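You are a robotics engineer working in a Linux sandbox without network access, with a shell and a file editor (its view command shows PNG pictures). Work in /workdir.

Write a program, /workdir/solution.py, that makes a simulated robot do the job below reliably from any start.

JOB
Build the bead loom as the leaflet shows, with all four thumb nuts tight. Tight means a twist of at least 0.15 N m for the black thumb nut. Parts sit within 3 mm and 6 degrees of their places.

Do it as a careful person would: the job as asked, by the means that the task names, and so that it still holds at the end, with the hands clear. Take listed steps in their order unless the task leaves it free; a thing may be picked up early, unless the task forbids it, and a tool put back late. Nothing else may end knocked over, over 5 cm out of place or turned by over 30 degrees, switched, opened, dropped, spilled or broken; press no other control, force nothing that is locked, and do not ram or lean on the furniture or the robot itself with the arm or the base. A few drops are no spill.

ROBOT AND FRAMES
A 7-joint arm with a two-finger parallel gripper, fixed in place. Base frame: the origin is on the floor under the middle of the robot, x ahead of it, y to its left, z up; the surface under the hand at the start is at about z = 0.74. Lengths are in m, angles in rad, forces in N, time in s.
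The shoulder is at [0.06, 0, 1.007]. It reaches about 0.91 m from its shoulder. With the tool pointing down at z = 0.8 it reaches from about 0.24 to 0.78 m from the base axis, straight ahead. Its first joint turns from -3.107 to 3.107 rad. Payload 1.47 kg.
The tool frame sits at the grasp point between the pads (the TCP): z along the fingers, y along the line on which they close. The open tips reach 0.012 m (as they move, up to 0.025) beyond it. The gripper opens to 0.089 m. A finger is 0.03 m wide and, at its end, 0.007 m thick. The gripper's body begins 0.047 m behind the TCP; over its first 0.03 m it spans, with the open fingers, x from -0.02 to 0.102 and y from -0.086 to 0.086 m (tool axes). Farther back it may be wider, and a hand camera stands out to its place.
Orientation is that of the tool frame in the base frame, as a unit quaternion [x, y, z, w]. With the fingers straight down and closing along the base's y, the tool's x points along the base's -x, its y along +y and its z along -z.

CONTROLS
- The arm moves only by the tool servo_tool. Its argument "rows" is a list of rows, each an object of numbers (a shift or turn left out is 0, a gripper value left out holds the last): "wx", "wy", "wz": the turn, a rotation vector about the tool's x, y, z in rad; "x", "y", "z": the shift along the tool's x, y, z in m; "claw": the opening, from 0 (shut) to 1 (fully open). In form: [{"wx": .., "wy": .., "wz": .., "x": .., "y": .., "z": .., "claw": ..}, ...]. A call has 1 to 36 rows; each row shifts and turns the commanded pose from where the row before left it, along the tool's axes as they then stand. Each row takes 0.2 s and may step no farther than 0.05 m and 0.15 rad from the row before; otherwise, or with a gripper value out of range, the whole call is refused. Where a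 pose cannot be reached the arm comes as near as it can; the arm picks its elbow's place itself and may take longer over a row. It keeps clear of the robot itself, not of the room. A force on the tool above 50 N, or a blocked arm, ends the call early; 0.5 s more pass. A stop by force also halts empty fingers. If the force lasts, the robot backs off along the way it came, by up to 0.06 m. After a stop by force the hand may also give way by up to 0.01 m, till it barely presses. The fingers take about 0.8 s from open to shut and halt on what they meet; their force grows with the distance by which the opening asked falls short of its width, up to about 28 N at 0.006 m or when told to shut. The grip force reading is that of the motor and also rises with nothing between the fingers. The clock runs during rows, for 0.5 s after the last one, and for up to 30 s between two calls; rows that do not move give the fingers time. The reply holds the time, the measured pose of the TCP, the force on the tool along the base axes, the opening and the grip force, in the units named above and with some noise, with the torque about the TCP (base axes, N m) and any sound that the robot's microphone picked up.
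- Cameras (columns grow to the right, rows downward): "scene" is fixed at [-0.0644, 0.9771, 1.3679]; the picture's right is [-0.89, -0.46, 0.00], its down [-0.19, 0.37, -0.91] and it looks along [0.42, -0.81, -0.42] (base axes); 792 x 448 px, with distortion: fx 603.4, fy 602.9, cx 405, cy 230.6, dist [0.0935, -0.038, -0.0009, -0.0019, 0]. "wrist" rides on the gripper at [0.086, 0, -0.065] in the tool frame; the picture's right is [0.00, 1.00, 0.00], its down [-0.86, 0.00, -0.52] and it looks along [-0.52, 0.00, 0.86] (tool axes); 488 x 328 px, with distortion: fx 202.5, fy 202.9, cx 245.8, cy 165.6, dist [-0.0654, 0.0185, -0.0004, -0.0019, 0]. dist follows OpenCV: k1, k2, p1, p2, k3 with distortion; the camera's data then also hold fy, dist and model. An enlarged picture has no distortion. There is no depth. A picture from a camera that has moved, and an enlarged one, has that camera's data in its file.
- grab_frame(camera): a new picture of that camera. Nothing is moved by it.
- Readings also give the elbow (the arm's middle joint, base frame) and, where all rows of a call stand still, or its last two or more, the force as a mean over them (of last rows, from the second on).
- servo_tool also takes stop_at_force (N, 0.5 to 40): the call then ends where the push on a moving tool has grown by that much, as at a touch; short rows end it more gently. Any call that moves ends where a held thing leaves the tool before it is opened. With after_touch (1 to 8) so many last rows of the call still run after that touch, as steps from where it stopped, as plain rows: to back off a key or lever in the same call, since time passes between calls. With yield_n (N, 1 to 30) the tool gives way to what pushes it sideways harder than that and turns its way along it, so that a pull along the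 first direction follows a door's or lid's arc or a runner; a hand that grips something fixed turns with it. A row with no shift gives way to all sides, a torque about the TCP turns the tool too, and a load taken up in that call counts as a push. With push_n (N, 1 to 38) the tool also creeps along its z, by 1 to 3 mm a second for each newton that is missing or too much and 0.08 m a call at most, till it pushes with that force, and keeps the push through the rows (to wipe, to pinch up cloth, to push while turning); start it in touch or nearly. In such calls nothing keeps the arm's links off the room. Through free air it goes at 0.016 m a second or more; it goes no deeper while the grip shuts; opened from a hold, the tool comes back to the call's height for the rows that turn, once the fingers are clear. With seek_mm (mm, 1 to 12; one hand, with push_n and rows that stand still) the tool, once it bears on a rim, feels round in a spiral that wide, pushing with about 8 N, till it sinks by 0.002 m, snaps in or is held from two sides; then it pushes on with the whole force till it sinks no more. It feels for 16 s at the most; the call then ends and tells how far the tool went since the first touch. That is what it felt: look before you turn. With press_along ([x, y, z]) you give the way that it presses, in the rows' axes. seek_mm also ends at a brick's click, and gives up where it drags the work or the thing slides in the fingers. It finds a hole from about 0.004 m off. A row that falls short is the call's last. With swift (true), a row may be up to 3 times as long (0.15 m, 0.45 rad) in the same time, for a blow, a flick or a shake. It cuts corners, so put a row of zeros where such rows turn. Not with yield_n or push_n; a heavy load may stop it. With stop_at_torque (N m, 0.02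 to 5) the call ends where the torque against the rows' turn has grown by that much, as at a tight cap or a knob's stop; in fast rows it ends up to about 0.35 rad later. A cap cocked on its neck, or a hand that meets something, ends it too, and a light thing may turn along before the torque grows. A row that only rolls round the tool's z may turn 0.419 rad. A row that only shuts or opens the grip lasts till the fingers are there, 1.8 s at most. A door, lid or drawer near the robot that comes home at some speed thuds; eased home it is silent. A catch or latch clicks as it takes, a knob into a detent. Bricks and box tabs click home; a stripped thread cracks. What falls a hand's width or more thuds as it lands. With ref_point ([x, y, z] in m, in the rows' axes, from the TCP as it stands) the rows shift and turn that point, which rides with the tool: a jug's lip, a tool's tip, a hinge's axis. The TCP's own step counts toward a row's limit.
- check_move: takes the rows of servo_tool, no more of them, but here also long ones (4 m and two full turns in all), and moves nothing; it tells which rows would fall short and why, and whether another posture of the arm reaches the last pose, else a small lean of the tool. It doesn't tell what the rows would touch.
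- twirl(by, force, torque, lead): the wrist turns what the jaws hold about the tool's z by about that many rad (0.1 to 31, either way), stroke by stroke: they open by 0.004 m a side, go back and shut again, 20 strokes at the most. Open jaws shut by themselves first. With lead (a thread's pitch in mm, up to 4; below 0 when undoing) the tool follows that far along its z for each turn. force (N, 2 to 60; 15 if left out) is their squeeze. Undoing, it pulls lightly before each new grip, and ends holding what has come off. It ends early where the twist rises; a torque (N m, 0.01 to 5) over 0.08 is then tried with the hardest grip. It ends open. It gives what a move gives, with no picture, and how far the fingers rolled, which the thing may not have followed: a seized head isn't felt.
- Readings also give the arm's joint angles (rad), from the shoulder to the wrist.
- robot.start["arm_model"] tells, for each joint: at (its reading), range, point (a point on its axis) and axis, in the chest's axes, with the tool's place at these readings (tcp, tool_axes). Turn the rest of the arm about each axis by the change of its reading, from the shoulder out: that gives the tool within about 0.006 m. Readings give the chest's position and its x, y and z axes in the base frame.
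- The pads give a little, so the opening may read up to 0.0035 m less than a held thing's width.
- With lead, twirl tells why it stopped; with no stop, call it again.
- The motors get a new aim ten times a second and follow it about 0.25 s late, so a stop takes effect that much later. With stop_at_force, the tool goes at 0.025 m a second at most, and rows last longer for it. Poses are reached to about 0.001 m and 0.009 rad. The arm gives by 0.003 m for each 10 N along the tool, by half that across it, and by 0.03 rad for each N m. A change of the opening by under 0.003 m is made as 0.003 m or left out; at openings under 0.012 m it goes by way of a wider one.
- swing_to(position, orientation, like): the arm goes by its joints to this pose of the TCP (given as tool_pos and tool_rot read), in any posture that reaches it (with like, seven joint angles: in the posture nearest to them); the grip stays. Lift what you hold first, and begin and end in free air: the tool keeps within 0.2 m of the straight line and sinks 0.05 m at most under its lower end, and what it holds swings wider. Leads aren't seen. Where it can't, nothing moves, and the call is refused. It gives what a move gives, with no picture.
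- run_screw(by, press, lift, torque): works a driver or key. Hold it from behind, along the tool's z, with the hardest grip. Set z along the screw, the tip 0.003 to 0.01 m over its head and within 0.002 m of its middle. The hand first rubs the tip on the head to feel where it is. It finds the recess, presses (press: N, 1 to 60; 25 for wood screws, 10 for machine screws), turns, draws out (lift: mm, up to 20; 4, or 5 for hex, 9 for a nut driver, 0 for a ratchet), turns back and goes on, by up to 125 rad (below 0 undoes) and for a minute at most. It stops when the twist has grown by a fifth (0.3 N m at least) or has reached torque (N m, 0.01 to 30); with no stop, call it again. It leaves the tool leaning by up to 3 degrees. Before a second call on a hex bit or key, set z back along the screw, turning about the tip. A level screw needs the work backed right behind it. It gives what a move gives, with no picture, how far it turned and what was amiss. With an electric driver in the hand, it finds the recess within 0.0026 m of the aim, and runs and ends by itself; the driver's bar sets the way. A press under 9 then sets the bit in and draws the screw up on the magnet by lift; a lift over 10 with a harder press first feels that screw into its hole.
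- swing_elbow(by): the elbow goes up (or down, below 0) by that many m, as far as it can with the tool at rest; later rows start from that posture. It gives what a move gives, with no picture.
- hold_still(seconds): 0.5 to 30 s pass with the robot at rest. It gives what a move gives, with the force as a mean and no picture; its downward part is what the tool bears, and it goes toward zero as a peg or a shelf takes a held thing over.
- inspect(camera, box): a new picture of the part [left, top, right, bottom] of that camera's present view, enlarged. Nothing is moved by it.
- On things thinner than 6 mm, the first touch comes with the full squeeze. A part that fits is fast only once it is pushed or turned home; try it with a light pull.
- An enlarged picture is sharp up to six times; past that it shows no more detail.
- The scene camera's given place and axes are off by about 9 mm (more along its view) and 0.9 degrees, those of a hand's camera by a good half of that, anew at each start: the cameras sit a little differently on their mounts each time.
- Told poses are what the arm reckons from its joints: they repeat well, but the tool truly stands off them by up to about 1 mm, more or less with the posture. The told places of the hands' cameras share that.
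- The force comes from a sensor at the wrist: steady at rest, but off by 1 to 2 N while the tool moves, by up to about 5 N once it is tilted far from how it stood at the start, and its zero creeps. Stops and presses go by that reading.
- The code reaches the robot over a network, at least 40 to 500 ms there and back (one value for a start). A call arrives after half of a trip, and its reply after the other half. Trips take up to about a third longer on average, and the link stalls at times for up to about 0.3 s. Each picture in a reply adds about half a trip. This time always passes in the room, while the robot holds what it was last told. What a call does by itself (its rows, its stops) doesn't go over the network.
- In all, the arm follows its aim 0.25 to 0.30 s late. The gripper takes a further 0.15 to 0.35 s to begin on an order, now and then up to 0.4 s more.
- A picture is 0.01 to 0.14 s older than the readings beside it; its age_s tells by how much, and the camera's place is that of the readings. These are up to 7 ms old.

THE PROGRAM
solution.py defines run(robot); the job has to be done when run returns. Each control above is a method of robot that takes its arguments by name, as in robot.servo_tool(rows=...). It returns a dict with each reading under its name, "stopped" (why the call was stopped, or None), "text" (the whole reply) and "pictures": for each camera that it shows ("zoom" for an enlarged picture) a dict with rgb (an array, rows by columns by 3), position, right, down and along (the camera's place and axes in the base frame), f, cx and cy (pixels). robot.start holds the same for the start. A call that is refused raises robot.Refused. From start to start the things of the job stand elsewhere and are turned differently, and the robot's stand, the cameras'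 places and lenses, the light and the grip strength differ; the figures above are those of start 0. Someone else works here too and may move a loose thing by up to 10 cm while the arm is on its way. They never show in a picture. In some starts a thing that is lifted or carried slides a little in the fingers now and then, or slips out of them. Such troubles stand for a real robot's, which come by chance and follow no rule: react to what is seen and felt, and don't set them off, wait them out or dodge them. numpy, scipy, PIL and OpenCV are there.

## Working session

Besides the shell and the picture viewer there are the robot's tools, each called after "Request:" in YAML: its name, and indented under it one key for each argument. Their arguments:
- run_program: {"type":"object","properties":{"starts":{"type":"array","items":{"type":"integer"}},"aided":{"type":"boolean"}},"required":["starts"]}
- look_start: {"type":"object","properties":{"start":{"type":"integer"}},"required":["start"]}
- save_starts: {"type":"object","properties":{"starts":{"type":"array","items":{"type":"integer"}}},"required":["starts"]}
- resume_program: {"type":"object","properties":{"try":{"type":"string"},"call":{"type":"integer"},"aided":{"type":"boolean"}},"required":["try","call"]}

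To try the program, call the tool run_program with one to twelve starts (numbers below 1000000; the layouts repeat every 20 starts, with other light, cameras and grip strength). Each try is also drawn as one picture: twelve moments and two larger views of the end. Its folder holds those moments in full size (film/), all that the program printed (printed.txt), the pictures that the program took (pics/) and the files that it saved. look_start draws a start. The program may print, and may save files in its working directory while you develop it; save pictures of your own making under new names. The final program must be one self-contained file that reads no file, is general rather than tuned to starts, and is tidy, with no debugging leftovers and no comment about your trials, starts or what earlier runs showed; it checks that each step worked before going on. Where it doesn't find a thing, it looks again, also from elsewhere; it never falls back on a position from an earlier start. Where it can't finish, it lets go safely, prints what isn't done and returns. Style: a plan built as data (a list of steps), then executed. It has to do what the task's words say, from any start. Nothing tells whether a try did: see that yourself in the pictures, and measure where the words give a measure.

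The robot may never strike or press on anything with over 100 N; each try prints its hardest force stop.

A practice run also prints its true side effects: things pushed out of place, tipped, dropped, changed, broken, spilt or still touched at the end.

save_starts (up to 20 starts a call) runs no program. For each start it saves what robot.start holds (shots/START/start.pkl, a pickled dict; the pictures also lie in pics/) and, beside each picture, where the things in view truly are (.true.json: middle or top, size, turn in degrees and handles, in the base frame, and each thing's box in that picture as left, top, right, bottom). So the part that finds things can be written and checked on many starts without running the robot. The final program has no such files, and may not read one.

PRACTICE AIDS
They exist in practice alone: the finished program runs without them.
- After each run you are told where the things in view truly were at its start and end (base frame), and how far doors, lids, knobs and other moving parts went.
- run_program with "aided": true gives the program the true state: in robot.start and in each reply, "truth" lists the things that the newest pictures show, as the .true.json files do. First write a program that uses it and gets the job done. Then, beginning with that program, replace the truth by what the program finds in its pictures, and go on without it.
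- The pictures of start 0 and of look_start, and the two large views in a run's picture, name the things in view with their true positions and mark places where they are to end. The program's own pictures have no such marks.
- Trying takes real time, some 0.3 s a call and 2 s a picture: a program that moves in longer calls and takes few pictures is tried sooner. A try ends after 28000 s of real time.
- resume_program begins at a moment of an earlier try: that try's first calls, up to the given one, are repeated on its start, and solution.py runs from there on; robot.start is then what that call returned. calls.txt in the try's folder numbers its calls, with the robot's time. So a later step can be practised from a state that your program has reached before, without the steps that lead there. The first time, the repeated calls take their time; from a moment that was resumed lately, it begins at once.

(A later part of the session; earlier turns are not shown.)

```bash
cd /workdir && cat src/b_shapes.py src/d_plan.py
```

```text
# ---------------------------------------------------------------- shapes

def spaced(low, high, spacing):
    count = max(2, round((high - low) / spacing))
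    return low + (np.arange(count) + 0.5) * (high - low) / count


def circle(radius, spacing):
    """Evenly spread directions round the z axis."""
    angles = spaced(0, 2 * np.pi, min(spacing / radius, 0.5))
    return np.c_[np.cos(angles), np.sin(angles), 0 * angles]


class Shape:
    """A union of solids in a thing's own frame, with its edges and skin. Given in mm, kept in m.

    blocks: (x0, x1, y0, y1, z0, z1); rods: (x, y, z0, z1, radius);
    coils: blocks that are wire wound round y and have no clear edges; holes: (x, y, z, radius) and
    slots: (x0, x1, y0, y1, z), which are mouths in level faces.
    """

    def __init__(self, blocks=(), rods=(), coils=(), holes=(), slots=(), spacing=2.5):
        self.blocks = np.reshape([*blocks, *coils], (-1, 3, 2)) * MM
        self.sharp, self.coils = np.split(self.blocks, [len(blocks)])
        self.rods = np.reshape(rods, (-1, 5)) * MM
        self.holes = np.reshape(holes, (-1, 4)) * MM
        self.slots = np.reshape(slots, (-1, 5)) * MM
        self.spacing = spacing * MM

    def gap(self, points):
        """The signed distance of each point from the shape."""
        columns = np.ascontiguousarray(points.T)[:, None]
        low, high = self.blocks.T[..., None]
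        x, y, z0, z1, radius = self.rods.T[..., None]
        beyond = np.maximum(low - columns, columns - high)
        past = np.array([np.hypot(columns[0] - x, columns[1] - y) - radius,
                         np.maximum(z0 - columns[2], columns[2] - z1)])
        gaps = [np.sqrt((np.maximum(d, 0) ** 2).sum(0)) + np.minimum(d.max(0), 0) for d in (beyond, past)]
        return np.vstack(gaps).min(0)

    def hides(self, points, eye, margin=-0.15 * MM):
        """Which points have this shape, grown by margin, between them and the eye."""
        rays = eye - points
        rays[abs(rays) < 1e-9] = 1e-9
        hidden = np.zeros(len(points), bool)
        for low, high in self.blocks.transpose(0, 2, 1):
            a, b = (low - margin - points) / rays, (high + margin - points) / rays
            hidden |= np.minimum(np.maximum(a, b).min(1), 1) > np.maximum(np.minimum(a, b).max(1), 0)
        for x, y, z0, z1, radius in self.rods:
            offsets = points[:, :2] - (x, y)
            square, along = (rays[:, :2] ** 2).sum(1), (offsets * rays[:, :2]).sum(1)
            chord = np.sqrt(np.maximum(along ** 2 - square * ((offsets ** 2).sum(1) - (radius + margin) ** 2), 0))
            a, b = (z0 - margin - points[:, 2]) / rays[:, 2], (z1 + margin - points[:, 2]) / rays[:, 2]
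            enter = np.maximum((-along - chord) / square, np.minimum(a, b))
            leave = np.minimum((-along + chord) / square, np.maximum(a, b))
            hidden |= np.minimum(leave, 1) > np.maximum(enter, 0)
        return hidden

    def box_edges(self, box, axes):
        for axis in axes:
            others = [i for i in range(3) if i != axis]
            for corner in set(itertools.product(*box[others])):
                steps = spaced(*box[axis], self.spacing)
                points = np.zeros((len(steps), 3))
                points[:, axis], points[:, others] = steps, corner
                yield points, *(np.tile(np.eye(3)[i], (len(steps), 1)) for i in (axis, *others))

    def ring_edge(self, x, y, z, radius):
        out = circle(radius, self.spacing)
        return (x, y, z) + radius * out, np.cross(Z, out), out, np.tile(Z, (len(out), 1))

    @cached_property
    def edges(self):
        """Points on the outer creases and on the mouths, with their tangents."""
        creases = [edge for box in self.sharp for edge in self.box_edges(box, range(3))]
        creases += [self.ring_edge(x, y, z, radius) for x, y, *ends, radius in self.rods for z in ends]
        points, tangents, a, b = map(np.vstack, zip(*creases))
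        filled = sum(self.gap(points + 0.1 * MM * (i * a + j * b)) < 0 for i in (-1, 1) for j in (-1, 1))
        mouths = [self.ring_edge(*hole) for hole in self.holes]
        for *outline, z in self.slots:
            mouths += self.box_edges(np.reshape([*outline, z, z], (3, 2)), range(2))
        return (np.vstack([points[filled == 1], *(mouth[0] for mouth in mouths)]),
                np.vstack([tangents[filled == 1], *(mouth[1] for mouth in mouths)]))

    def outline(self, eye):
        """The edges and the rods' flanks that are seen from the eye."""
        points, tangents = [self.edges[0]], [self.edges[1]]
        for x, y, z0, z1, radius in self.rods:
            bearing = np.arctan2(eye[1] - y, eye[0] - x)
            half = np.arccos(min(1, radius / np.hypot(eye[0] - x, eye[1] - y)))
            heights = spaced(z0, z1, min(self.spacing, 2.5 * MM))[:, None]
            for angle in (bearing - half, bearing + half):
                points.append((x + radius * np.cos(angle), y + radius * np.sin(angle), 0) + heights * Z)
                tangents.append(np.tile(Z, (len(heights), 1)))
        points, tangents = np.vstack(points), np.vstack(tangents)
        seen = ~self.hides(points, eye)
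        return points[seen], tangents[seen]

    @cached_property
    def skin(self):
        """Points spread over the surface."""
        faces = []
        for box in self.blocks:
            steps = [np.linspace(*ends, len(spaced(*ends, 1.5 * self.spacing)) + 1) for ends in box]
            faces.append(np.stack(np.meshgrid(*steps), -1).reshape(-1, 3))
        for x, y, z0, z1, radius in self.rods:
            for r in np.arange(radius, 0, -1.5 * self.spacing):
                for z in np.linspace(z0, z1, len(spaced(z0, z1, 1.5 * self.spacing)) + 1):
                    faces.append((x, y, z) + r * circle(r, 1.5 * self.spacing))
        points = np.vstack(faces)
        return points[self.gap(points) > -1e-6]

    @cached_property
    def corners(self):
        return np.array([corner for box in self.blocks for corner in itertools.product(*box)])

    @cached_property
    def middle(self):
        return (self.skin.min(0) + self.skin.max(0)) / 2

    @cached_property
    def radius(self):
        return np.linalg.norm(self.skin - self.middle, axis=1).max()

    @cached_property
    def core(self):
        """A few points inside the first solid."""
        x, y, z0, z1, radius = self.rods[0] if len(self.rods) else np.zeros(5)
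        box = self.blocks[0] if len(self.blocks) else [(x - radius, x + radius), (y - radius, y + radius), (z0, z1)]
        return np.array(list(itertools.product(*(np.linspace(*ends, 5)[1:-1] for ends in box))))


def tip_reach(opening):
    """How far the fingertips stand beyond the TCP."""
    return np.sqrt(0.055 ** 2 - (opening / 2 - 0.009) ** 2) - 0.030


PALM = [(-45, 45, -60, 60, -300, -77), (-72, -45, -20, 20, -130, -85)]
CAMERA_HOUSING = [(45, 106, -18, 18, -120, -45)]


@cache
def hand_shape(opening, whole=True):
    """The fingers and their links in the tool's frame; if whole, with the palm and the camera's housing."""
    y, tip = opening / 2 / MM, tip_reach(opening) / MM
    finger = [(15, y, y + 7, tip - 42, tip), (9, y + 7, y + 14, tip - 42, tip - 9),
              (16, y, y + 26, tip - 50, tip - 33), (20, 0 if whole else y, y + 42, -80, tip - 48)]
    return Shape(blocks=[(-x, x, *sorted((side * y0, side * y1)), z0, z1)
                         for x, y0, y1, z0, z1 in finger for side in (-1, 1)] + (PALM + CAMERA_HOUSING) * whole)


# ---------------------------------------------------------------- choosing grips and viewpoints

CAMERA = np.array([0.086, 0, -0.065])
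HEADROOM = 16 * MM
LEAST_GAP = 0.8 * MM
TWIRL_STROKE = 2.7
TUGS = (0.02, 0.04, 0.06)
LEANS = [0 * Y, -0.25 * Y, -0.5 * Y, 0.3 * Y, 0.3 * X, -0.3 * X]
WRIST_LENGTH, WRIST_REACH = 0.247, 0.708


def clearance(hand, T, things, most=8 * MM):
    """The least distance from the hand at T to the things and to the table, up to most."""
    corners, back = apply(T, hand.corners), inv(T)
    gap = min(most, corners[:, 2].min() - TABLE)
    middles = apply(back, [thing.middle for thing in things])
    for thing, away in zip(things, hand.gap(middles)):
        if gap > 0 and away < thing.shape.radius + most:
            gap = min(gap, thing.shape.gap(apply(inv(thing.pose), corners)).min())
            gap = min(gap, hand.gap(apply(back @ thing.pose, thing.shape.skin)).min()) if gap > 0 else gap
    return gap


def safe_height(things):
    """A height that clears everything but the leaflet."""
    return max(thing.skin[:, 2].max() for thing in things if thing.kind is not LEAFLET) + HEADROOM


def lifted(T, points, height):
    """The tool's pose T, raised if need be until these points of its frame are at that height."""
    return shifted(T, max(0.0, height - apply(T, points)[:, 2].min()) * Z)


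@dataclass(eq=False)
class Grip:
    """The tool's pose in a part's frame, the part's width there, and a cost that grows as the hold gets poorer."""
    kind: Kind
    pose: np.ndarray
    width: float
    cost: float

    @property
    def skin(self):
        return apply(inv(self.pose), self.kind.shape.skin)


@cache
def grips(kind):
    """All the ways to pinch a part: tilted, set off to the side and more or less deep."""
    found, tilts = {}, range(-180, 180, 10)
    for (frame, width), tilt, aside, bite in itertools.product(kind.pinches, tilts, (0, -10, 10), kind.bites):
        width, tip = width * MM, tip_reach(width * MM)
        G = frame @ pose(turn=np.radians(tilt) * Y) @ pose((aside * MM, 0, bite * MM - tip))
        skin = apply(inv(G), kind.shape.skin)
        touched = skin[(abs(skin[:, 1]) > width / 2 - 0.3 * MM) & (abs(skin[:, 0]) < 0.015) & (skin[:, 2] < tip)]
        if len(touched) > 1:
            depth, extent = tip - touched[:, 2].min(), norm(np.ptp(touched[:, ::2], axis=0))
            off_centre = abs(apply(inv(G), kind.shape.middle)[0] - touched[:, 0].mean())
            cost = 0.006 / (depth + MM) + 0.004 / (extent + MM) + 8 * width + 15 * off_centre + abs(aside) / 20
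            for T in (G, G @ flat(0, 0, 0, np.pi)):
                alike = min(tuple(np.round(turn @ T, 5).flat) for turn in kind.turns)
                found.setdefault(alike, Grip(kind, T, width, cost))
    return [grip for grip in found.values() if hand_shape(grip.width).gap(grip.skin).min() > -0.3 * MM]


@dataclass(eq=False)
class Stand:
    """One end of a move: the part's pose, the hand's opening round it, and the cost of being there."""
    pose: np.ndarray
    opening: float
    cost: float


@dataclass(eq=False)
class Move:
    grip: Grip
    pick: Stand
    place: Stand

    @property
    def cost(self):
        return self.grip.cost + self.pick.cost + self.place.cost


@dataclass(eq=False)
class Tug:
    """Where the shut hand begins, how far it goes, and whether it bears on the part's top rather than its side."""
    start: np.ndarray
    shift: np.ndarray
    on_top: bool


def toe(T):
    """The middle of the shut fingertips' lowest face, edge or corner, with the tool at T."""
    corners = apply(T, hand_shape(0.0).corners)
    return corners[corners[:, 2] < corners[:, 2].min() + MM].mean(0)


def cheapest(moves):
    return min(filter(None, moves), key=lambda move: move.cost, default=None)


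class Planner:
    """Finds grips and viewpoints that the arm can reach without touching anything."""

    def __init__(self, arm):
        self.arm = arm
        self.tugged = []

    def reachable(self, T, spare=6 * MM):
        """Whether the arm reaches T, with so much to spare both outward and inward."""
        outward = unit((T[:3, 3] - self.arm.shoulder) * (1, 1, 0))
        return all(self.arm.posture(shifted(T, by * outward)) is not None for by in {spare, -spare})

    def strains(self, choices, poses, spare=0.0):
        """How awkward each grip (rows) is with the part at each pose (columns), with so much reach to spare."""
        tools = np.array(poses) @ np.array([grip.pose for grip in choices])[:, None]
        widths = np.array([[grip.width] for grip in choices])
        up, along = tools[..., 2, :], tools[..., :3, 2]
        lean, roll = np.arccos(np.clip(-up[..., 2], -1, 1)), abs(self.arm.roll(tools))
        wrist = tools[..., :3, 3] - WRIST_LENGTH * along - self.arm.shoulder
        pitch = np.arctan2((along * unit(wrist * (1, 1, 0))).sum(-1), -up[..., 2])
        tips = (up[..., 3] + tip_reach(widths) * up[..., 2]
                - 0.015 * abs(up[..., 0]) - (widths / 2 + 0.009) * abs(up[..., 1]))
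        body = up[..., 3] + (up[..., :3] @ Shape(blocks=PALM + CAMERA_HOUSING).corners.T).min(-1)
        floor = apply(poses[0], choices[0].kind.shape.skin)[:, 2].min()
        possible = ((lean < 1.45) & (roll < 2.95) & (pitch < 0.8) & (tips > floor + MM) & (body > TABLE + 2 * MM)
                    & (np.linalg.norm(wrist, axis=-1) < WRIST_REACH - spare))
        strain = (lean / 0.4) ** 2 + lean + (roll / 2) ** 4 + roll / 20 + 4 * np.maximum(pitch, 0) ** 3
        return np.where(possible, strain, np.inf)

    def stand(self, grip, poses, strains, things, margins, bound):
        """The cheapest way to have the hand round a part at one of the poses, if there is one under the bound."""
        best = None
        for index in np.argsort(strains)[:8]:
            if strains[index] >= bound:
                break
            tool, found = poses[index] @ grip.pose, None
            shut = clearance(hand_shape(grip.width), tool, things)
            for margin in margins if shut > LEAST_GAP else ():
                opening = grip.width + 2 * margin * MM
                gap = min(shut, clearance(hand_shape(opening), tool, things))
                cost = strains[index] + (margins[0] - margin) / 6 + (max(0.0, 6 * MM - gap) / (3.5 * MM)) ** 2
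                if gap > LEAST_GAP and cost < (found.cost if found else bound):
                    found = Stand(poses[index], opening, cost)
                if gap > 6 * MM:
                    break
            bulk = np.vstack([hand_shape(grip.width).corners, grip.skin])
            if found and self.reachable(lifted(tool, bulk, safe_height(things)), 2 * MM) and self.reachable(tool):
                best, bound = found, found.cost
        return best

    def transfer(self, part, ends, things):
        """The cheapest move that takes the part to one of the ends, or None."""
        starts, ends = ([T @ turn for T in poses for turn in part.kind.turns] for poses in ([part.pose], ends))
        picks = self.strains(grips(part.kind), starts)
        usable = np.flatnonzero(np.isfinite(picks).any(1))
        if not len(usable) or not ends:
            return None
        choices, picks = [grips(part.kind)[index] for index in usable], picks[usable]
        places, best = self.strains(choices, ends, spare=0.03), None
        least = np.array([grip.cost for grip in choices]) + picks.min(1) + places.min(1)
        for index in np.argsort(least)[:300]:
            grip, bound = choices[index], best.cost - 0.1 if best else 40.0
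            if least[index] >= bound:
                break
            pick = self.stand(grip, starts, picks[index], things, (7, 4, 2.5), bound - grip.cost - places[index].min())
            place = pick and self.stand(grip, ends, places[index], things, (4, 2), bound - grip.cost - pick.cost)
            best = Move(grip, pick, place) if place else best
        return best

    def restage(self, part, rests, spots, things):
        """The cheapest move that sets the part down on a spot, in the first of these rests that can be reached."""
        for rest in rests:
            move = cheapest(self.transfer(part, part.kind.landings(rest, spot), things) for spot in spots)
            if move:
                return move
        return None

    def clear_away(self, part, scene):
        """A move that takes the part off the bed, or None."""
        spots = [spot for spot in scene.free_spots(part) if spot[2] < scene.bed.pose[2, 3] + 2 * FELT]
        return self.restage(part, part.kind.steady_rests, spots[:3], scene.things(part))

    def detour(self, part, rests, spots, seat, things):
        """The move to one of these rests that makes the cheapest pair with a move on to the seat or a handier rest."""
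        kind = part.kind
        for rest, spot in itertools.product(rests, spots):
            goals = [goal for goal in kind.steady_rests if goal < min(rest, kind.rest_of(part.pose))]
            totals = {}
            for T in kind.landings(rest, spot):
                staged, move = Thing(kind, T), self.transfer(part, [T], things)
                onward = move and (self.restage(staged, goals, [spot], things) or self.transfer(staged, [seat], things))
                if onward:
                    totals[move] = move.cost + onward.cost
            if totals:
                return min(totals, key=totals.get)
        return None

    def advance(self, part, seat, scene):
        """The next move on the part's way to the seat, or None, and whether it ends there.

        Where no good grip serves both ends, the part is first stood on its foot, or else set down in another rest.
        """
        kind, things, rest = part.kind, scene.things(part), part.kind.rest_of(part.pose)
        handier = [number for number in kind.steady_rests if number < rest]
        direct = self.transfer(part, [seat], things)
        if direct and (direct.place.cost < 4 or 0 not in handier):
            return direct, True
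        spots = scene.free_spots(part)[:3]
        upright = self.restage(part, [0] if 0 in handier else [], spots, things)
        if upright or direct:
            return upright or direct, not upright
        if not self.transfer(part, [part.pose], things):
            return None, False
        between = [number for number in handier if number > 0]
        others = [number for number in kind.steady_rests if number >= rest]
        return (self.detour(part, between, spots, seat, things) or self.restage(part, between, spots, things)
                or self.detour(part, others, spots, seat, things)), False

    def touches(self, part, way):
        """Places for the shut fingertips, behind the part and then on top of it, from which to move it this way."""
        offsets = part.skin - part.middle
        line = offsets[abs(offsets @ np.cross(Z, way)) < 8 * MM]
        rear = line[line @ way < (line @ way).min() + 5 * MM]
        for height in (rear[:, 2].min() + 1.5 * MM, rear[:, 2].max() - 3.5 * MM):
            for back in (0.01, 0.014, 0.019):
                yield part.middle + ((rear @ way).min() - back) * way + height * Z, False
        for ahead in (0.0, 0.02, -0.02):
            under = offsets[np.linalg.norm((offsets - ahead * way)[:, :2], axis=1) < 5 * MM]
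            if len(under):
                yield part.middle + ahead * way + under[:, 2].max() * Z, True

    def tug(self, part, scene):
        """A push or a drag, not tried before, that takes the part toward a place where it can be gripped, or None."""
        def sunk(points):
            return sum(np.mean(thing.shape.gap(apply(inv(thing.pose), points)) < -MM) for thing in things)

        def hindrance(shift):
            fallen = Thing(part.kind, pose(scene.on_floor(part.middle + shift)) @ part.kind.levelled(part.pose))
            moved = Thing(part.kind, shifted(part.pose, shift)) if sunk(fallen.skin) else fallen
            blocked = sum(sunk(part.skin + shift * share) for share in (0.25, 0.5, 0.75, 1.0))
            tried = sum(norm(place - part.middle) < 6 * MM and way @ unit(shift) > 0.8 for place, way in self.tugged)
            move = blocked < 0.05 and not tried and self.transfer(moved, [moved.pose], things)
            distance = norm(moved.middle - self.arm.shoulder) + norm(shift)
            return 200 * blocked + 20 * tried + (move.cost if move else 30) + 100 * distance

        hand, things = hand_shape(0.0), scene.things(part)
        for shift in sorted(np.vstack([length * circle(1, 0.5) for length in TUGS]), key=hindrance)[:12]:
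            way = unit(shift)
            turns = [flat(0, 0, 0, self.arm.bearing(part.middle)) @ pose(turn=lean) @ flat(0, 0, 0, roll)
                     @ pose(turn=CAMERA_OUTWARD) for lean in LEANS for roll in np.linspace(-2.6, 2.6, 14)]
            for tip, on_top in self.touches(part, way):
                for turn in sorted(turns, key=lambda T: 8 * T[2, 2] - abs(way @ T[:3, 1])):
                    start = pose(tip - toe(turn)) @ turn
                    end, half = shifted(start, shift), shifted(start, shift / 2)
                    if (all(clearance(hand, T, things) > LEAST_GAP for T in (start, end, half))
                            and (on_top or clearance(hand, start, [part]) > LEAST_GAP > clearance(hand, half, [part]))
                            and all(self.reachable(T) and self.reachable(shifted(T, 0.07 * Z), 0)
                                    for T in (start, end))):
                        self.tugged.append((part.middle, way))
                        return Tug(start, shift, on_top)
        return None

    def turning_pose(self, T, leaflet):
        """T, rolled so that the hand turns as little as may be and keeps off the leaflet while it works a nut."""
        def cost(tool):
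            sweep = [tool @ flat(0, 0, 0, angle) for angle in np.linspace(0, TWIRL_STROKE, 10)]
            gap = min(clearance(hand_shape(0.036), swept, [leaflet], 0.015) for swept in sweep)
            return abs(self.arm.roll(tool) - self.arm.roll(self.arm.pose)) - 500 * gap

        return min((T @ flat(0, 0, 0, roll - self.arm.roll(T)) for roll in np.linspace(-2.6, 0.3, 30)), key=cost)

    def viewpoint(self, target, things, roll, slant, distance=0.29, load=()):
        """A tool pose from which the camera sees the target, as near as may be to this roll and slant."""
        hand, bearing = hand_shape(FULL_OPENING), self.arm.bearing(target)
        changes = itertools.product((1, 0.7, 0.4, 0), np.arange(-2, 4) * 0.15, np.arange(7) * 0.15)
        for turn, less, nearer in sorted(changes, key=lambda c: 1.5 * abs(c[1] - 0.02) + c[2] - c[0]):
            side = (flat(*target, bearing) @ pose(turn=-nearer * Y)
                    @ flat(0, 0, 0, -roll * turn) @ pose(turn=(slant - less) * Y))
            T = side @ pose(distance * Z, -0.33 * Y) @ pose(turn=CAMERA_OUTWARD) @ pose(-CAMERA)
            T = lifted(T, np.vstack([hand.corners, *load]), safe_height(things))
            if self.reachable(T) and clearance(hand, T, things, 0.03) > 0.015:
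                return T
        return None

    def route(self, end, hand, points, things):
        """Poses up to end that keep the points of the tool's frame above the things and the hand off the leaflet."""
        start, height = self.arm.polar(self.arm.aim, self.arm.joints[6]), safe_height(things)
        leaflet = [thing for thing in things if thing.kind is LEAFLET]
        enough = min(clearance(hand, T, leaflet, 0.025) for T in (self.arm.aim, end)) - 3 * MM
        best = -np.inf, None
        for inward, lean in itertools.product((0, 0.04, 0.08, 0.14), (1, 0)):
            between = (start + self.arm.polar(end)) / 2 * (1, 1, 1, lean, lean, 1) + (0, -inward, inward / 2, 0, 0, 0)
            stops = [start, *[between] * (inward > 0 or not lean), self.arm.polar(end)]
            path = [lifted(T, points, height - 2 * MM) for a, b in zip(stops, stops[1:]) for T in self.arm.arc(a, b)]
            gap = min(clearance(hand, T, leaflet, 0.025) for T in path)
            if gap > enough and all(self.reachable(T, 0) for T in path[2:-1:2]):
                return path
            best = max(best, (gap, path), key=lambda entry: entry[0])
        return best[1]
```

Request:
run_program:
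  starts: [156,158,160,161,162,163,165,169,170,171,172,173]

```text
start 156: the program ran to its end; ended at 1354 s after 417 calls; force stops 0; side effects: none; picture: runs/023_start156/film.png
truly, at the start (base frame, m): loom bed middle [0.511, -0.177, 0.773], turned -99.0 degrees; loom post middle [0.37, 0.004, 0.762], turned 155.0 degrees; loom post middle [0.533, 0.029, 0.762], turned 170.0 degrees; warp roller middle [0.477, 0.202, 0.755], turned 179.0 degrees; red warp comb middle [0.546, 0.186, 0.776], turned -1.0 degrees; reel pin middle [0.545, 0.101, 0.774], turned -91.0 degrees; red thread reel middle [0.475, 0.102, 0.76], turned -91.0 degrees; loom post middle [0.418, -0.44, 0.767], turned -91.0 degrees; loom post middle [0.488, -0.566, 0.767], turned 169.0 degrees; warp roller middle [0.479, -0.451, 0.755], turned 179.0 degrees; red warp comb middle [0.548, -0.468, 0.776], turned -1.0 degrees; reel pin middle [0.545, -0.553, 0.774], turned -91.0 degrees; white thread reel middle [0.436, -0.573, 0.76], turned 125.0 degrees; black thumb nut middle [0.38, 0.211, 0.753], turned 165.0 degrees; black thumb nut middle [0.372, 0.155, 0.753], turned -81.0 degrees; black thumb nut middle [0.372, -0.492, 0.753], turned -70.0 degrees
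truly, at the end (base frame, m): loom bed middle [0.505, -0.185, 0.773], turned -100.0 degrees; loom post middle [0.569, -0.053, 0.774], turned 80.0 degrees; loom post middle [0.491, -0.039, 0.774], turned 79.0 degrees; warp roller middle [0.53, -0.053, 0.785], turned 80.0 degrees; red warp comb middle [0.522, -0.092, 0.777], turned -100.0 degrees; reel pin middle [0.56, -0.159, 0.773], turned -111.0 degrees; red thread reel middle [0.56, -0.159, 0.773], turned -116.0 degrees; loom post middle [0.44, -0.317, 0.774], turned -100.0 degrees; loom post middle [0.519, -0.331, 0.774], turned -100.0 degrees; warp roller middle [0.482, -0.317, 0.785], turned -100.0 degrees; red warp comb middle [0.488, -0.279, 0.777], turned 80.0 degrees; reel pin middle [0.547, -0.228, 0.773], turned -70.0 degrees; white thread reel middle [0.547, -0.228, 0.773], turned -147.0 degrees; black thumb nut middle [0.57, -0.047, 0.805], turned 90.0 degrees; black thumb nut middle [0.492, -0.032, 0.805], turned -142.0 degrees; black thumb nut middle [0.439, -0.324, 0.805], turned -68.0 degrees
The loom is built.

start 158: the program ran to its end; ended at 1430 s after 421 calls; force stops 0; side effects: none; picture: runs/023_start158/film.png
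truly, at the start (base frame, m): loom bed middle [0.455, 0.43, 0.773], turned -41.0 degrees; loom post middle [0.108, 0.631, 0.767], turned 18.0 degrees; loom post middle [0.172, 0.568, 0.767], turned 135.0 degrees; warp roller middle [0.173, 0.654, 0.755], turned -135.0 degrees; red warp comb middle [0.232, 0.692, 0.776], turned 45.0 degrees; reel pin middle [0.292, 0.631, 0.774], turned -45.0 degrees; red thread reel middle [0.23, 0.592, 0.76], turned 143.0 degrees; loom post middle [0.516, 0.207, 0.763], turned -151.0 degrees; loom post middle [0.571, 0.066, 0.767], turned -95.0 degrees; warp roller middle [0.635, 0.194, 0.755], turned -140.0 degrees; red warp comb middle [0.697, 0.226, 0.776], turned 40.0 degrees; reel pin middle [0.751, 0.161, 0.774], turned -50.0 degrees; white thread reel middle [0.698, 0.116, 0.76], turned -50.0 degrees; black thumb nut middle [0.081, 0.576, 0.753], turned -45.0 degrees; black thumb nut middle [0.152, 0.511, 0.753], turned 22.0 degrees; black thumb nut middle [0.537, 0.125, 0.753], turned -50.0 degrees
truly, at the end (base frame, m): loom bed middle [0.455, 0.427, 0.773], turned -42.0 degrees; loom post middle [0.377, 0.552, 0.774], turned 138.0 degrees; loom post middle [0.324, 0.492, 0.774], turned 138.0 degrees; warp roller middle [0.356, 0.518, 0.785], turned 138.0 degrees; red warp comb middle [0.385, 0.491, 0.777], turned -42.0 degrees; reel pin middle [0.462, 0.488, 0.773], turned -72.0 degrees; red thread reel middle [0.463, 0.487, 0.773], turned 115.0 degrees; loom post middle [0.534, 0.303, 0.774], turned -42.0 degrees; loom post middle [0.587, 0.362, 0.774], turned -42.0 degrees; warp roller middle [0.556, 0.337, 0.785], turned -42.0 degrees; red warp comb middle [0.526, 0.364, 0.777], turned 138.0 degrees; reel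 pin middle [0.514, 0.44, 0.773], turned -12.0 degrees; white thread reel middle [0.514, 0.441, 0.773], turned -4.0 degrees; black thumb nut middle [0.372, 0.556, 0.805], turned -71.0 degrees; black thumb nut middle [0.319, 0.497, 0.805], turned -22.0 degrees; black thumb nut middle [0.592, 0.357, 0.805], turned -57.0 degrees
The loom is built.

start 160: the program ran to its end; ended at 1394 s after 408 calls; force stops 0; side effects: none; picture: runs/023_start160/film.png
truly, at the start (base frame, m): loom bed middle [0.526, -0.124, 0.773], turned -94.0 degrees; loom post middle [0.423, 0.25, 0.767], turned -90.0 degrees; loom post middle [0.366, 0.028, 0.762], turned -35.0 degrees; warp roller middle [0.484, 0.24, 0.755], turned -180.0 degrees; red warp comb middle [0.553, 0.225, 0.776], turned 0.0 degrees; reel pin middle [0.553, 0.14, 0.774], turned -90.0 degrees; red thread reel middle [0.426, 0.136, 0.76], turned -162.0 degrees; loom post middle [0.401, -0.415, 0.767], turned 170.0 degrees; loom post middle [0.415, -0.504, 0.767], turned -178.0 degrees; warp roller middle [0.485, -0.4, 0.755], turned -180.0 degrees; red warp comb middle [0.553, -0.415, 0.776], turned 0.0 degrees; reel pin middle [0.553, -0.5, 0.774], turned -90.0 degrees; white thread reel middle [0.358, -0.263, 0.755], turned -91.0 degrees; black thumb nut middle [0.38, 0.281, 0.753], turned -104.0 degrees; black thumb nut middle [0.366, 0.168, 0.753], turned 136.0 degrees; black thumb nut middle [0.357, -0.466, 0.753], turned -163.0 degrees
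truly, at the end (base frame, m): loom bed middle [0.524, -0.123, 0.773], turned -94.0 degrees; loom post middle [0.574, 0.014, 0.774], turned 86.0 degrees; loom post middle [0.494, 0.02, 0.774], turned 86.0 degrees; warp roller middle [0.535, 0.01, 0.785], turned 86.0 degrees; red warp comb middle [0.531, -0.028, 0.777], turned -94.0 degrees; reel pin middle [0.577, -0.092, 0.773], turned -142.0 degrees; red thread reel middle [0.577, -0.091, 0.773], turned 135.0 degrees; loom post middle [0.475, -0.261, 0.774], turned -94.0 degrees; loom post middle [0.555, -0.267, 0.774], turned -94.0 degrees; warp roller middle [0.515, -0.257, 0.785], turned -94.0 degrees; red warp comb middle [0.518, -0.218, 0.777], turned 86.0 degrees; reel pin middle [0.572, -0.162, 0.773], turned -64.0 degrees; white thread reel middle [0.572, -0.161, 0.773], turned -65.0 degrees; black thumb nut middle [0.575, 0.021, 0.805], turned 154.0 degrees; black thumb nut middle [0.495, 0.027, 0.805], turned 80.0 degrees; black thumb nut middle [0.474, -0.268, 0.805], turned 163.0 degrees
The loom is built.

start 161: the program ran to its end; ended at 1566 s after 468 calls; force stops 0; side effects: none; picture: runs/023_start161/film.png
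truly, at the start (base frame, m): loom bed middle [0.42, 0.319, 0.773], turned -38.0 degrees; loom post middle [0.11, 0.576, 0.767], turned -30.0 degrees; loom post middle [0.172, 0.497, 0.767], turned 135.0 degrees; warp roller middle [0.173, 0.583, 0.755], turned -135.0 degrees; red warp comb middle [0.232, 0.621, 0.776], turned 45.0 degrees; reel pin middle [0.292, 0.561, 0.774], turned -45.0 degrees; red thread reel middle [0.243, 0.511, 0.76], turned -45.0 degrees; loom post middle [0.571, 0.071, 0.767], turned -38.0 degrees; loom post middle [0.681, -0.002, 0.767], turned -107.0 degrees; warp roller middle [0.617, 0.113, 0.755], turned -128.0 degrees; red warp comb middle [0.671, 0.157, 0.776], turned 52.0 degrees; reel pin middle [0.738, 0.105, 0.774], turned -38.0 degrees; white thread reel middle [0.694, 0.066, 0.76], turned -80.0 degrees; black thumb nut middle [0.081, 0.537, 0.753], turned -165.0 degrees; black thumb nut middle [0.131, 0.456, 0.753], turned -45.0 degrees; black thumb nut middle [0.569, -0.017, 0.753], turned -8.0 degrees
truly, at the end (base frame, m): loom bed middle [0.416, 0.318, 0.773], turned -38.0 degrees; loom post middle [0.33, 0.436, 0.774], turned 142.0 degrees; loom post middle [0.281, 0.373, 0.774], turned 142.0 degrees; warp roller middle [0.312, 0.4, 0.785], turned 142.0 degrees; red warp comb middle [0.342, 0.377, 0.777], turned -38.0 degrees; reel pin middle [0.419, 0.378, 0.773], turned -71.0 degrees; red thread reel middle [0.419, 0.378, 0.773], turned -60.0 degrees; loom post middle [0.503, 0.199, 0.774], turned -38.0 degrees; loom post middle [0.552, 0.262, 0.774], turned -38.0 degrees; warp roller middle [0.523, 0.236, 0.785], turned -38.0 degrees; red warp comb middle [0.491, 0.26, 0.777], turned 142.0 degrees; reel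 pin middle [0.474, 0.335, 0.773], turned 0.0 degrees; white thread reel middle [0.474, 0.336, 0.773], turned -31.0 degrees; black thumb nut middle [0.324, 0.44, 0.805], turned 103.0 degrees; black thumb nut middle [0.275, 0.377, 0.805], turned -80.0 degrees; black thumb nut middle [0.557, 0.258, 0.805], turned -55.0 degrees
The loom is built.

start 162: the program ran to its end; ended at 1363 s after 387 calls; force stops 0; side effects: none; picture: runs/023_start162/film.png
truly, at the start (base frame, m): loom bed middle [0.53, 0.346, 0.773], turned 149.0 degrees; loom post middle [0.236, 0.58, 0.767], turned -45.0 degrees; loom post middle [0.285, 0.53, 0.767], turned 135.0 degrees; warp roller middle [0.287, 0.616, 0.755], turned -135.0 degrees; red warp comb middle [0.346, 0.654, 0.776], turned 45.0 degrees; reel pin middle [0.406, 0.593, 0.774], turned -45.0 degrees; red thread reel middle [0.356, 0.544, 0.76], turned -45.0 degrees; loom post middle [0.645, 0.12, 0.767], turned 121.0 degrees; loom post middle [0.776, 0.039, 0.767], turned -167.0 degrees; warp roller middle [0.734, 0.168, 0.755], turned -135.0 degrees; red warp comb middle [0.793, 0.206, 0.776], turned 45.0 degrees; reel pin middle [0.853, 0.147, 0.774], turned -45.0 degrees; white thread reel middle [0.804, 0.097, 0.76], turned -45.0 degrees; black thumb nut middle [0.195, 0.539, 0.753], turned -45.0 degrees; black thumb nut middle [0.244, 0.489, 0.753], turned -45.0 degrees; black thumb nut middle [0.734, 0.007, 0.753], turned 58.0 degrees
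truly, at the end (base frame, m): loom bed middle [0.526, 0.342, 0.773], turned 149.0 degrees; loom post middle [0.385, 0.382, 0.774], turned 149.0 degrees; loom post middle [0.426, 0.45, 0.774], turned 149.0 degrees; warp roller middle [0.412, 0.412, 0.785], turned 149.0 degrees; red warp comb middle [0.444, 0.391, 0.777], turned -31.0 degrees; reel pin middle [0.53, 0.281, 0.773], turned -76.0 degrees; red thread reel middle [0.529, 0.281, 0.773], turned -62.0 degrees; loom post middle [0.667, 0.303, 0.774], turned -31.0 degrees; loom post middle [0.626, 0.235, 0.774], turned -31.0 degrees; warp roller middle [0.641, 0.273, 0.785], turned -31.0 degrees; red warp comb middle [0.607, 0.293, 0.777], turned 149.0 degrees; reel pin middle [0.47, 0.318, 0.773], turned -31.0 degrees; white thread reel middle [0.47, 0.318, 0.773], turned -1.0 degrees; black thumb nut middle [0.379, 0.385, 0.805], turned -98.0 degrees; black thumb nut middle [0.42, 0.453, 0.805], turned -77.0 degrees; black thumb nut middle [0.632, 0.231, 0.805], turned 118.0 degrees
The loom is built.

start 163: the program ran to its end; ended at 1441 s after 401 calls; force stops 0; side effects: none; picture: runs/023_start163/film.png
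truly, at the start (base frame, m): loom bed middle [0.467, 0.462, 0.773], turned -42.0 degrees; loom post middle [0.158, 0.653, 0.767], turned -45.0 degrees; loom post middle [0.207, 0.603, 0.767], turned 135.0 degrees; warp roller middle [0.208, 0.689, 0.755], turned -135.0 degrees; red warp comb middle [0.267, 0.727, 0.776], turned 45.0 degrees; reel pin middle [0.327, 0.667, 0.774], turned -45.0 degrees; red thread reel middle [0.233, 0.547, 0.76], turned 11.0 degrees; loom post middle [0.6, 0.181, 0.767], turned 133.0 degrees; loom post middle [0.702, 0.128, 0.767], turned -150.0 degrees; warp roller middle [0.654, 0.231, 0.755], turned -123.0 degrees; red warp comb middle [0.704, 0.28, 0.776], turned 57.0 degrees; reel pin middle [0.775, 0.234, 0.774], turned -33.0 degrees; white thread reel middle [0.737, 0.175, 0.76], turned -33.0 degrees; black thumb nut middle [0.117, 0.612, 0.753], turned -45.0 degrees; black thumb nut middle [0.166, 0.562, 0.753], turned -45.0 degrees; black thumb nut middle [0.512, 0.204, 0.748], turned -73.0 degrees
truly, at the end (base frame, m): loom bed middle [0.469, 0.462, 0.773], turned -43.0 degrees; loom post middle [0.392, 0.587, 0.774], turned 137.0 degrees; loom post middle [0.338, 0.528, 0.774], turned 137.0 degrees; warp roller middle [0.37, 0.552, 0.785], turned 137.0 degrees; red warp comb middle [0.399, 0.527, 0.777], turned -42.0 degrees; reel pin middle [0.477, 0.522, 0.773], turned -72.0 degrees; red thread reel middle [0.476, 0.522, 0.773], turned -20.0 degrees; loom post middle [0.546, 0.338, 0.774], turned -43.0 degrees; loom post middle [0.6, 0.396, 0.774], turned -42.0 degrees; warp roller middle [0.568, 0.372, 0.785], turned -43.0 degrees; red warp comb middle [0.539, 0.398, 0.777], turned 137.0 degrees; reel pin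 middle [0.529, 0.475, 0.773], turned 2.0 degrees; white thread reel middle [0.528, 0.476, 0.773], turned -1.0 degrees; black thumb nut middle [0.387, 0.592, 0.805], turned 96.0 degrees; black thumb nut middle [0.333, 0.533, 0.805], turned -73.0 degrees; black thumb nut middle [0.551, 0.333, 0.805], turned -89.0 degrees
The loom is built.

start 165: the program ran to its end; ended at 1443 s after 385 calls; force stops 0; side effects: none; picture: runs/023_start165/film.png
truly, at the start (base frame, m): loom bed middle [0.548, 0.283, 0.773], turned -58.0 degrees; loom post middle [0.43, 0.47, 0.762], turned 71.0 degrees; loom post middle [0.278, 0.462, 0.767], turned 135.0 degrees; warp roller middle [0.279, 0.548, 0.755], turned -135.0 degrees; red warp comb middle [0.338, 0.585, 0.776], turned 45.0 degrees; reel pin middle [0.398, 0.525, 0.774], turned -45.0 degrees; red thread reel middle [0.286, 0.395, 0.76], turned 127.0 degrees; loom post middle [0.648, 0.049, 0.767], turned 42.0 degrees; loom post middle [0.732, -0.016, 0.767], turned 141.0 degrees; warp roller middle [0.724, 0.07, 0.755], turned -129.0 degrees; red warp comb middle [0.778, 0.114, 0.776], turned 51.0 degrees; reel pin middle [0.845, 0.061, 0.774], turned -39.0 degrees; white thread reel middle [0.801, 0.006, 0.76], turned -39.0 degrees; black thumb nut middle [0.223, 0.487, 0.753], turned 0.0 degrees; black thumb nut middle [0.237, 0.421, 0.753], turned -45.0 degrees; black thumb nut middle [0.641, -0.017, 0.753], turned -39.0 degrees
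truly, at the end (base frame, m): loom bed middle [0.544, 0.283, 0.773], turned -60.0 degrees; loom post middle [0.439, 0.386, 0.774], turned 120.0 degrees; loom post middle [0.508, 0.425, 0.774], turned 119.0 degrees; warp roller middle [0.478, 0.399, 0.785], turned 120.0 degrees; red warp comb middle [0.497, 0.365, 0.777], turned -60.0 degrees; reel pin middle [0.57, 0.338, 0.773], turned -75.0 degrees; red thread reel middle [0.57, 0.338, 0.773], turned 38.0 degrees; loom post middle [0.58, 0.141, 0.774], turned -60.0 degrees; loom post middle [0.649, 0.181, 0.774], turned -60.0 degrees; warp roller middle [0.612, 0.168, 0.785], turned -60.0 degrees; red warp comb middle [0.592, 0.201, 0.777], turned 120.0 degrees; reel pin middle [0.605, 0.277, 0.773], turned 16.0 degrees; white thread reel middle [0.604, 0.277, 0.773], turned -8.0 degrees; black thumb nut middle [0.505, 0.431, 0.805], turned -51.0 degrees; black thumb nut middle [0.435, 0.391, 0.805], turned 83.0 degrees; black thumb nut middle [0.583, 0.135, 0.805], turned -30.0 degrees
The loom is built.

start 169: the program ran to its end; ended at 1307 s after 390 calls; force stops 0; side effects: none; picture: runs/023_start169/film.png
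truly, at the start (base frame, m): loom bed middle [0.452, 0.39, 0.773], turned -45.0 degrees; loom post middle [0.172, 0.639, 0.767], turned -139.0 degrees; loom post middle [0.243, 0.568, 0.767], turned 135.0 degrees; warp roller middle [0.244, 0.654, 0.755], turned -135.0 degrees; red warp comb middle [0.303, 0.692, 0.776], turned 45.0 degrees; reel pin middle [0.363, 0.631, 0.774], turned -45.0 degrees; red thread reel middle [0.299, 0.576, 0.76], turned 148.0 degrees; loom post middle [0.574, 0.202, 0.762], turned 167.0 degrees; loom post middle [0.692, 0.018, 0.767], turned 163.0 degrees; warp roller middle [0.704, 0.176, 0.755], turned -136.0 degrees; red warp comb middle [0.764, 0.212, 0.776], turned 44.0 degrees; reel pin middle [0.823, 0.151, 0.774], turned -46.0 degrees; white thread reel middle [0.744, 0.058, 0.76], turned -78.0 degrees; black thumb nut middle [0.152, 0.576, 0.753], turned -45.0 degrees; black thumb nut middle [0.237, 0.486, 0.753], turned 128.0 degrees; black thumb nut middle [0.491, 0.194, 0.748], turned 5.0 degrees
truly, at the end (base frame, m): loom bed middle [0.455, 0.39, 0.773], turned -45.0 degrees; loom post middle [0.384, 0.518, 0.774], turned 135.0 degrees; loom post middle [0.327, 0.461, 0.774], turned 135.0 degrees; warp roller middle [0.362, 0.485, 0.785], turned 135.0 degrees; red warp comb middle [0.388, 0.458, 0.777], turned -45.0 degrees; reel pin middle [0.466, 0.45, 0.773], turned -60.0 degrees; red thread reel middle [0.465, 0.45, 0.773], turned 133.0 degrees; loom post middle [0.526, 0.262, 0.774], turned -45.0 degrees; loom post middle [0.582, 0.318, 0.774], turned -45.0 degrees; warp roller middle [0.549, 0.296, 0.785], turned -45.0 degrees; red warp comb middle [0.522, 0.323, 0.777], turned 135.0 degrees; reel pin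 middle [0.515, 0.401, 0.773], turned 0.0 degrees; white thread reel middle [0.515, 0.4, 0.773], turned 13.0 degrees; black thumb nut middle [0.379, 0.523, 0.805], turned -76.0 degrees; black thumb nut middle [0.322, 0.467, 0.805], turned 66.0 degrees; black thumb nut middle [0.531, 0.257, 0.805], turned -4.0 degrees
The loom is built.

start 170: the program ran to its end; ended at 177 s after 82 calls; force stops 0; side effects: none; picture: runs/023_start170/film.png
truly, at the start (base frame, m): loom bed middle [0.504, -0.107, 0.773], turned 96.0 degrees; loom post middle [0.429, 0.259, 0.767], turned 92.0 degrees; loom post middle [0.418, 0.17, 0.767], turned 91.0 degrees; warp roller middle [0.478, 0.231, 0.755], turned -179.0 degrees; red warp comb middle [0.547, 0.217, 0.776], turned 1.0 degrees; reel pin middle [0.548, 0.132, 0.774], turned -89.0 degrees; red thread reel middle [0.484, 0.109, 0.76], turned 120.0 degrees; loom post middle [0.425, -0.399, 0.767], turned -97.0 degrees; loom post middle [0.364, -0.282, 0.762], turned -23.0 degrees; warp roller middle [0.484, -0.417, 0.755], turned 173.0 degrees; red warp comb middle [0.551, -0.44, 0.776], turned -7.0 degrees; reel pin middle [0.54, -0.524, 0.774], turned -97.0 degrees; white thread reel middle [0.42, -0.461, 0.76], turned -5.0 degrees; black thumb nut middle [0.38, 0.266, 0.753], turned 133.0 degrees; black thumb nut middle [0.375, 0.19, 0.753], turned 164.0 degrees; black thumb nut middle [0.354, -0.361, 0.753], turned -65.0 degrees
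truly, at the end (base frame, m): loom bed middle [0.504, -0.107, 0.773], turned 96.0 degrees; loom post middle [0.429, 0.259, 0.767], turned 92.0 degrees; loom post middle [0.418, 0.17, 0.767], turned 91.0 degrees; warp roller middle [0.478, 0.231, 0.755], turned -179.0 degrees; red warp comb middle [0.547, 0.217, 0.776], turned 1.0 degrees; reel pin middle [0.548, 0.132, 0.774], turned -89.0 degrees; red thread reel middle [0.484, 0.109, 0.76], turned 120.0 degrees; loom post middle [0.425, -0.399, 0.767], turned -97.0 degrees; loom post middle [0.364, -0.282, 0.762], turned -23.0 degrees; warp roller middle [0.484, -0.417, 0.755], turned 173.0 degrees; red warp comb middle [0.551, -0.44, 0.776], turned -7.0 degrees; reel pin middle [0.54, -0.524, 0.774], turned -97.0 degrees; white thread reel middle [0.42, -0.461, 0.76], turned -5.0 degrees; black thumb nut middle [0.38, 0.266, 0.753], turned 133.0 degrees; black thumb nut middle [0.375, 0.19, 0.753], turned 164.0 degrees; black thumb nut middle [0.354, -0.361, 0.753], turned -65.0 degrees
Stopped: the bed, the trays and the leaflet cannot be made out
Not done: post 1, post 2, post 3, post 4, roller 1, roller 2, thumb nut 1, thumb nut 2, thumb nut 3, thumb nut 4, comb 1, comb 2, pin 1, pin 2, red reel, white reel

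start 171: the program ran to its end; ended at 1417 s after 452 calls; force stops 0; side effects: none; picture: runs/023_start171/film.png
truly, at the start (base frame, m): loom bed middle [0.494, -0.113, 0.773], turned -91.0 degrees; loom post middle [0.363, 0.159, 0.767], turned 177.0 degrees; loom post middle [0.526, 0.203, 0.767], turned 94.0 degrees; warp roller middle [0.486, 0.256, 0.755], turned 178.0 degrees; red warp comb middle [0.554, 0.239, 0.776], turned -2.0 degrees; reel pin middle [0.551, 0.154, 0.774], turned -92.0 degrees; red thread reel middle [0.376, -0.002, 0.755], turned -44.0 degrees; loom post middle [0.39, -0.417, 0.767], turned 124.0 degrees; loom post middle [0.349, -0.266, 0.762], turned 169.0 degrees; warp roller middle [0.485, -0.415, 0.755], turned -175.0 degrees; red warp comb middle [0.555, -0.424, 0.776], turned 5.0 degrees; reel pin middle [0.562, -0.509, 0.774], turned -85.0 degrees; white thread reel middle [0.438, -0.507, 0.76], turned 85.0 degrees; black thumb nut middle [0.367, 0.27, 0.753], turned -92.0 degrees; black thumb nut middle [0.365, 0.2, 0.753], turned -92.0 degrees; black thumb nut middle [0.343, -0.317, 0.748], turned -148.0 degrees
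truly, at the end (base frame, m): loom bed middle [0.494, -0.113, 0.773], turned -92.0 degrees; loom post middle [0.459, 0.03, 0.774], turned 88.0 degrees; loom post middle [0.539, 0.027, 0.774], turned 88.0 degrees; warp roller middle [0.498, 0.021, 0.785], turned 88.0 degrees; red warp comb middle [0.498, -0.018, 0.777], turned -92.0 degrees; reel pin middle [0.545, -0.08, 0.773], turned -107.0 degrees; red thread reel middle [0.545, -0.08, 0.773], turned -46.0 degrees; loom post middle [0.528, -0.255, 0.774], turned -92.0 degrees; loom post middle [0.449, -0.252, 0.774], turned -92.0 degrees; warp roller middle [0.489, -0.247, 0.785], turned -92.0 degrees; red warp comb middle [0.491, -0.207, 0.777], turned 88.0 degrees; reel pin middle [0.543, -0.149, 0.773], turned -62.0 degrees; white thread reel middle [0.543, -0.15, 0.773], turned 128.0 degrees; black thumb nut middle [0.539, 0.034, 0.805], turned -145.0 degrees; black thumb nut middle [0.459, 0.037, 0.805], turned 162.0 degrees; black thumb nut middle [0.448, -0.259, 0.805], turned -152.0 degrees
The loom is built.

start 172: the program ran to its end; ended at 1327 s after 394 calls; force stops 0; side effects: none; picture: runs/023_start172/film.png
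truly, at the start (base frame, m): loom bed middle [0.497, 0.321, 0.773], turned -43.0 degrees; loom post middle [0.177, 0.552, 0.767], turned -111.0 degrees; loom post middle [0.289, 0.37, 0.762], turned 0.0 degrees; warp roller middle [0.244, 0.583, 0.755], turned -135.0 degrees; red warp comb middle [0.303, 0.621, 0.776], turned 45.0 degrees; reel pin middle [0.363, 0.561, 0.774], turned -45.0 degrees; red thread reel middle [0.278, 0.445, 0.76], turned -164.0 degrees; loom post middle [0.656, 0.198, 0.762], turned -135.0 degrees; loom post middle [0.701, -0.031, 0.767], turned -67.0 degrees; warp roller middle [0.696, 0.111, 0.755], turned -139.0 degrees; red warp comb middle [0.758, 0.144, 0.776], turned 41.0 degrees; reel pin middle [0.813, 0.08, 0.774], turned -49.0 degrees; white thread reel middle [0.738, 0.024, 0.76], turned 65.0 degrees; black thumb nut middle [0.238, 0.518, 0.753], turned 173.0 degrees; black thumb nut middle [0.202, 0.456, 0.753], turned -45.0 degrees; black thumb nut middle [0.537, 0.088, 0.748], turned -142.0 degrees
truly, at the end (base frame, m): loom bed middle [0.498, 0.319, 0.773], turned -44.0 degrees; loom post middle [0.424, 0.445, 0.774], turned 136.0 degrees; loom post middle [0.369, 0.388, 0.774], turned 136.0 degrees; warp roller middle [0.401, 0.411, 0.785], turned 136.0 degrees; red warp comb middle [0.43, 0.385, 0.777], turned -44.0 degrees; reel pin middle [0.508, 0.38, 0.773], turned -59.0 degrees; red thread reel middle [0.507, 0.38, 0.773], turned -177.0 degrees; loom post middle [0.573, 0.193, 0.774], turned -44.0 degrees; loom post middle [0.628, 0.251, 0.774], turned -44.0 degrees; warp roller middle [0.595, 0.227, 0.785], turned -44.0 degrees; red warp comb middle [0.567, 0.254, 0.777], turned 136.0 degrees; reel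 pin middle [0.558, 0.331, 0.773], turned -29.0 degrees; white thread reel middle [0.558, 0.331, 0.773], turned 99.0 degrees; black thumb nut middle [0.419, 0.451, 0.805], turned 128.0 degrees; black thumb nut middle [0.364, 0.393, 0.805], turned -97.0 degrees; black thumb nut middle [0.578, 0.188, 0.805], turned -98.0 degrees
The loom is built.

start 173: the program ran to its end; ended at 1455 s after 443 calls; force stops 0; side effects: none; picture: runs/023_start173/film.png
truly, at the start (base frame, m): loom bed middle [0.555, 0.381, 0.773], turned -37.0 degrees; loom post middle [0.326, 0.405, 0.762], turned -64.0 degrees; loom post middle [0.275, 0.544, 0.767], turned 135.0 degrees; warp roller middle [0.275, 0.63, 0.755], turned -135.0 degrees; red warp comb middle [0.334, 0.668, 0.776], turned 45.0 degrees; reel pin middle [0.394, 0.608, 0.774], turned -45.0 degrees; red thread reel middle [0.311, 0.504, 0.76], turned 18.0 degrees; loom post middle [0.662, 0.084, 0.767], turned -175.0 degrees; loom post middle [0.693, 0.047, 0.767], turned -11.0 degrees; warp roller middle [0.722, 0.16, 0.755], turned -135.0 degrees; red warp comb middle [0.782, 0.197, 0.776], turned 45.0 degrees; reel pin middle [0.841, 0.137, 0.774], turned -45.0 degrees; white thread reel middle [0.81, 0.074, 0.76], turned 139.0 degrees; black thumb nut middle [0.184, 0.552, 0.753], turned -45.0 degrees; black thumb nut middle [0.234, 0.502, 0.753], turned -45.0 degrees; black thumb nut middle [0.548, 0.147, 0.748], turned -134.0 degrees
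truly, at the end (base frame, m): loom bed middle [0.551, 0.381, 0.773], turned -37.0 degrees; loom post middle [0.414, 0.435, 0.774], turned 142.0 degrees; loom post middle [0.463, 0.498, 0.774], turned 142.0 degrees; warp roller middle [0.445, 0.463, 0.785], turned 143.0 degrees; red warp comb middle [0.475, 0.439, 0.777], turned -37.0 degrees; reel pin middle [0.553, 0.441, 0.773], turned -68.0 degrees; red thread reel middle [0.553, 0.441, 0.773], turned -65.0 degrees; loom post middle [0.638, 0.263, 0.774], turned -38.0 degrees; loom post middle [0.687, 0.327, 0.774], turned -37.0 degrees; warp roller middle [0.657, 0.3, 0.785], turned -38.0 degrees; red warp comb middle [0.626, 0.323, 0.777], turned 142.0 degrees; reel pin middle [0.608, 0.399, 0.773], turned -53.0 degrees; white thread reel middle [0.608, 0.399, 0.773], turned 177.0 degrees; black thumb nut middle [0.458, 0.502, 0.805], turned -88.0 degrees; black thumb nut middle [0.409, 0.439, 0.805], turned -79.0 degrees; black thumb nut middle [0.644, 0.259, 0.805], turned -156.0 degrees
The loom is built.
```

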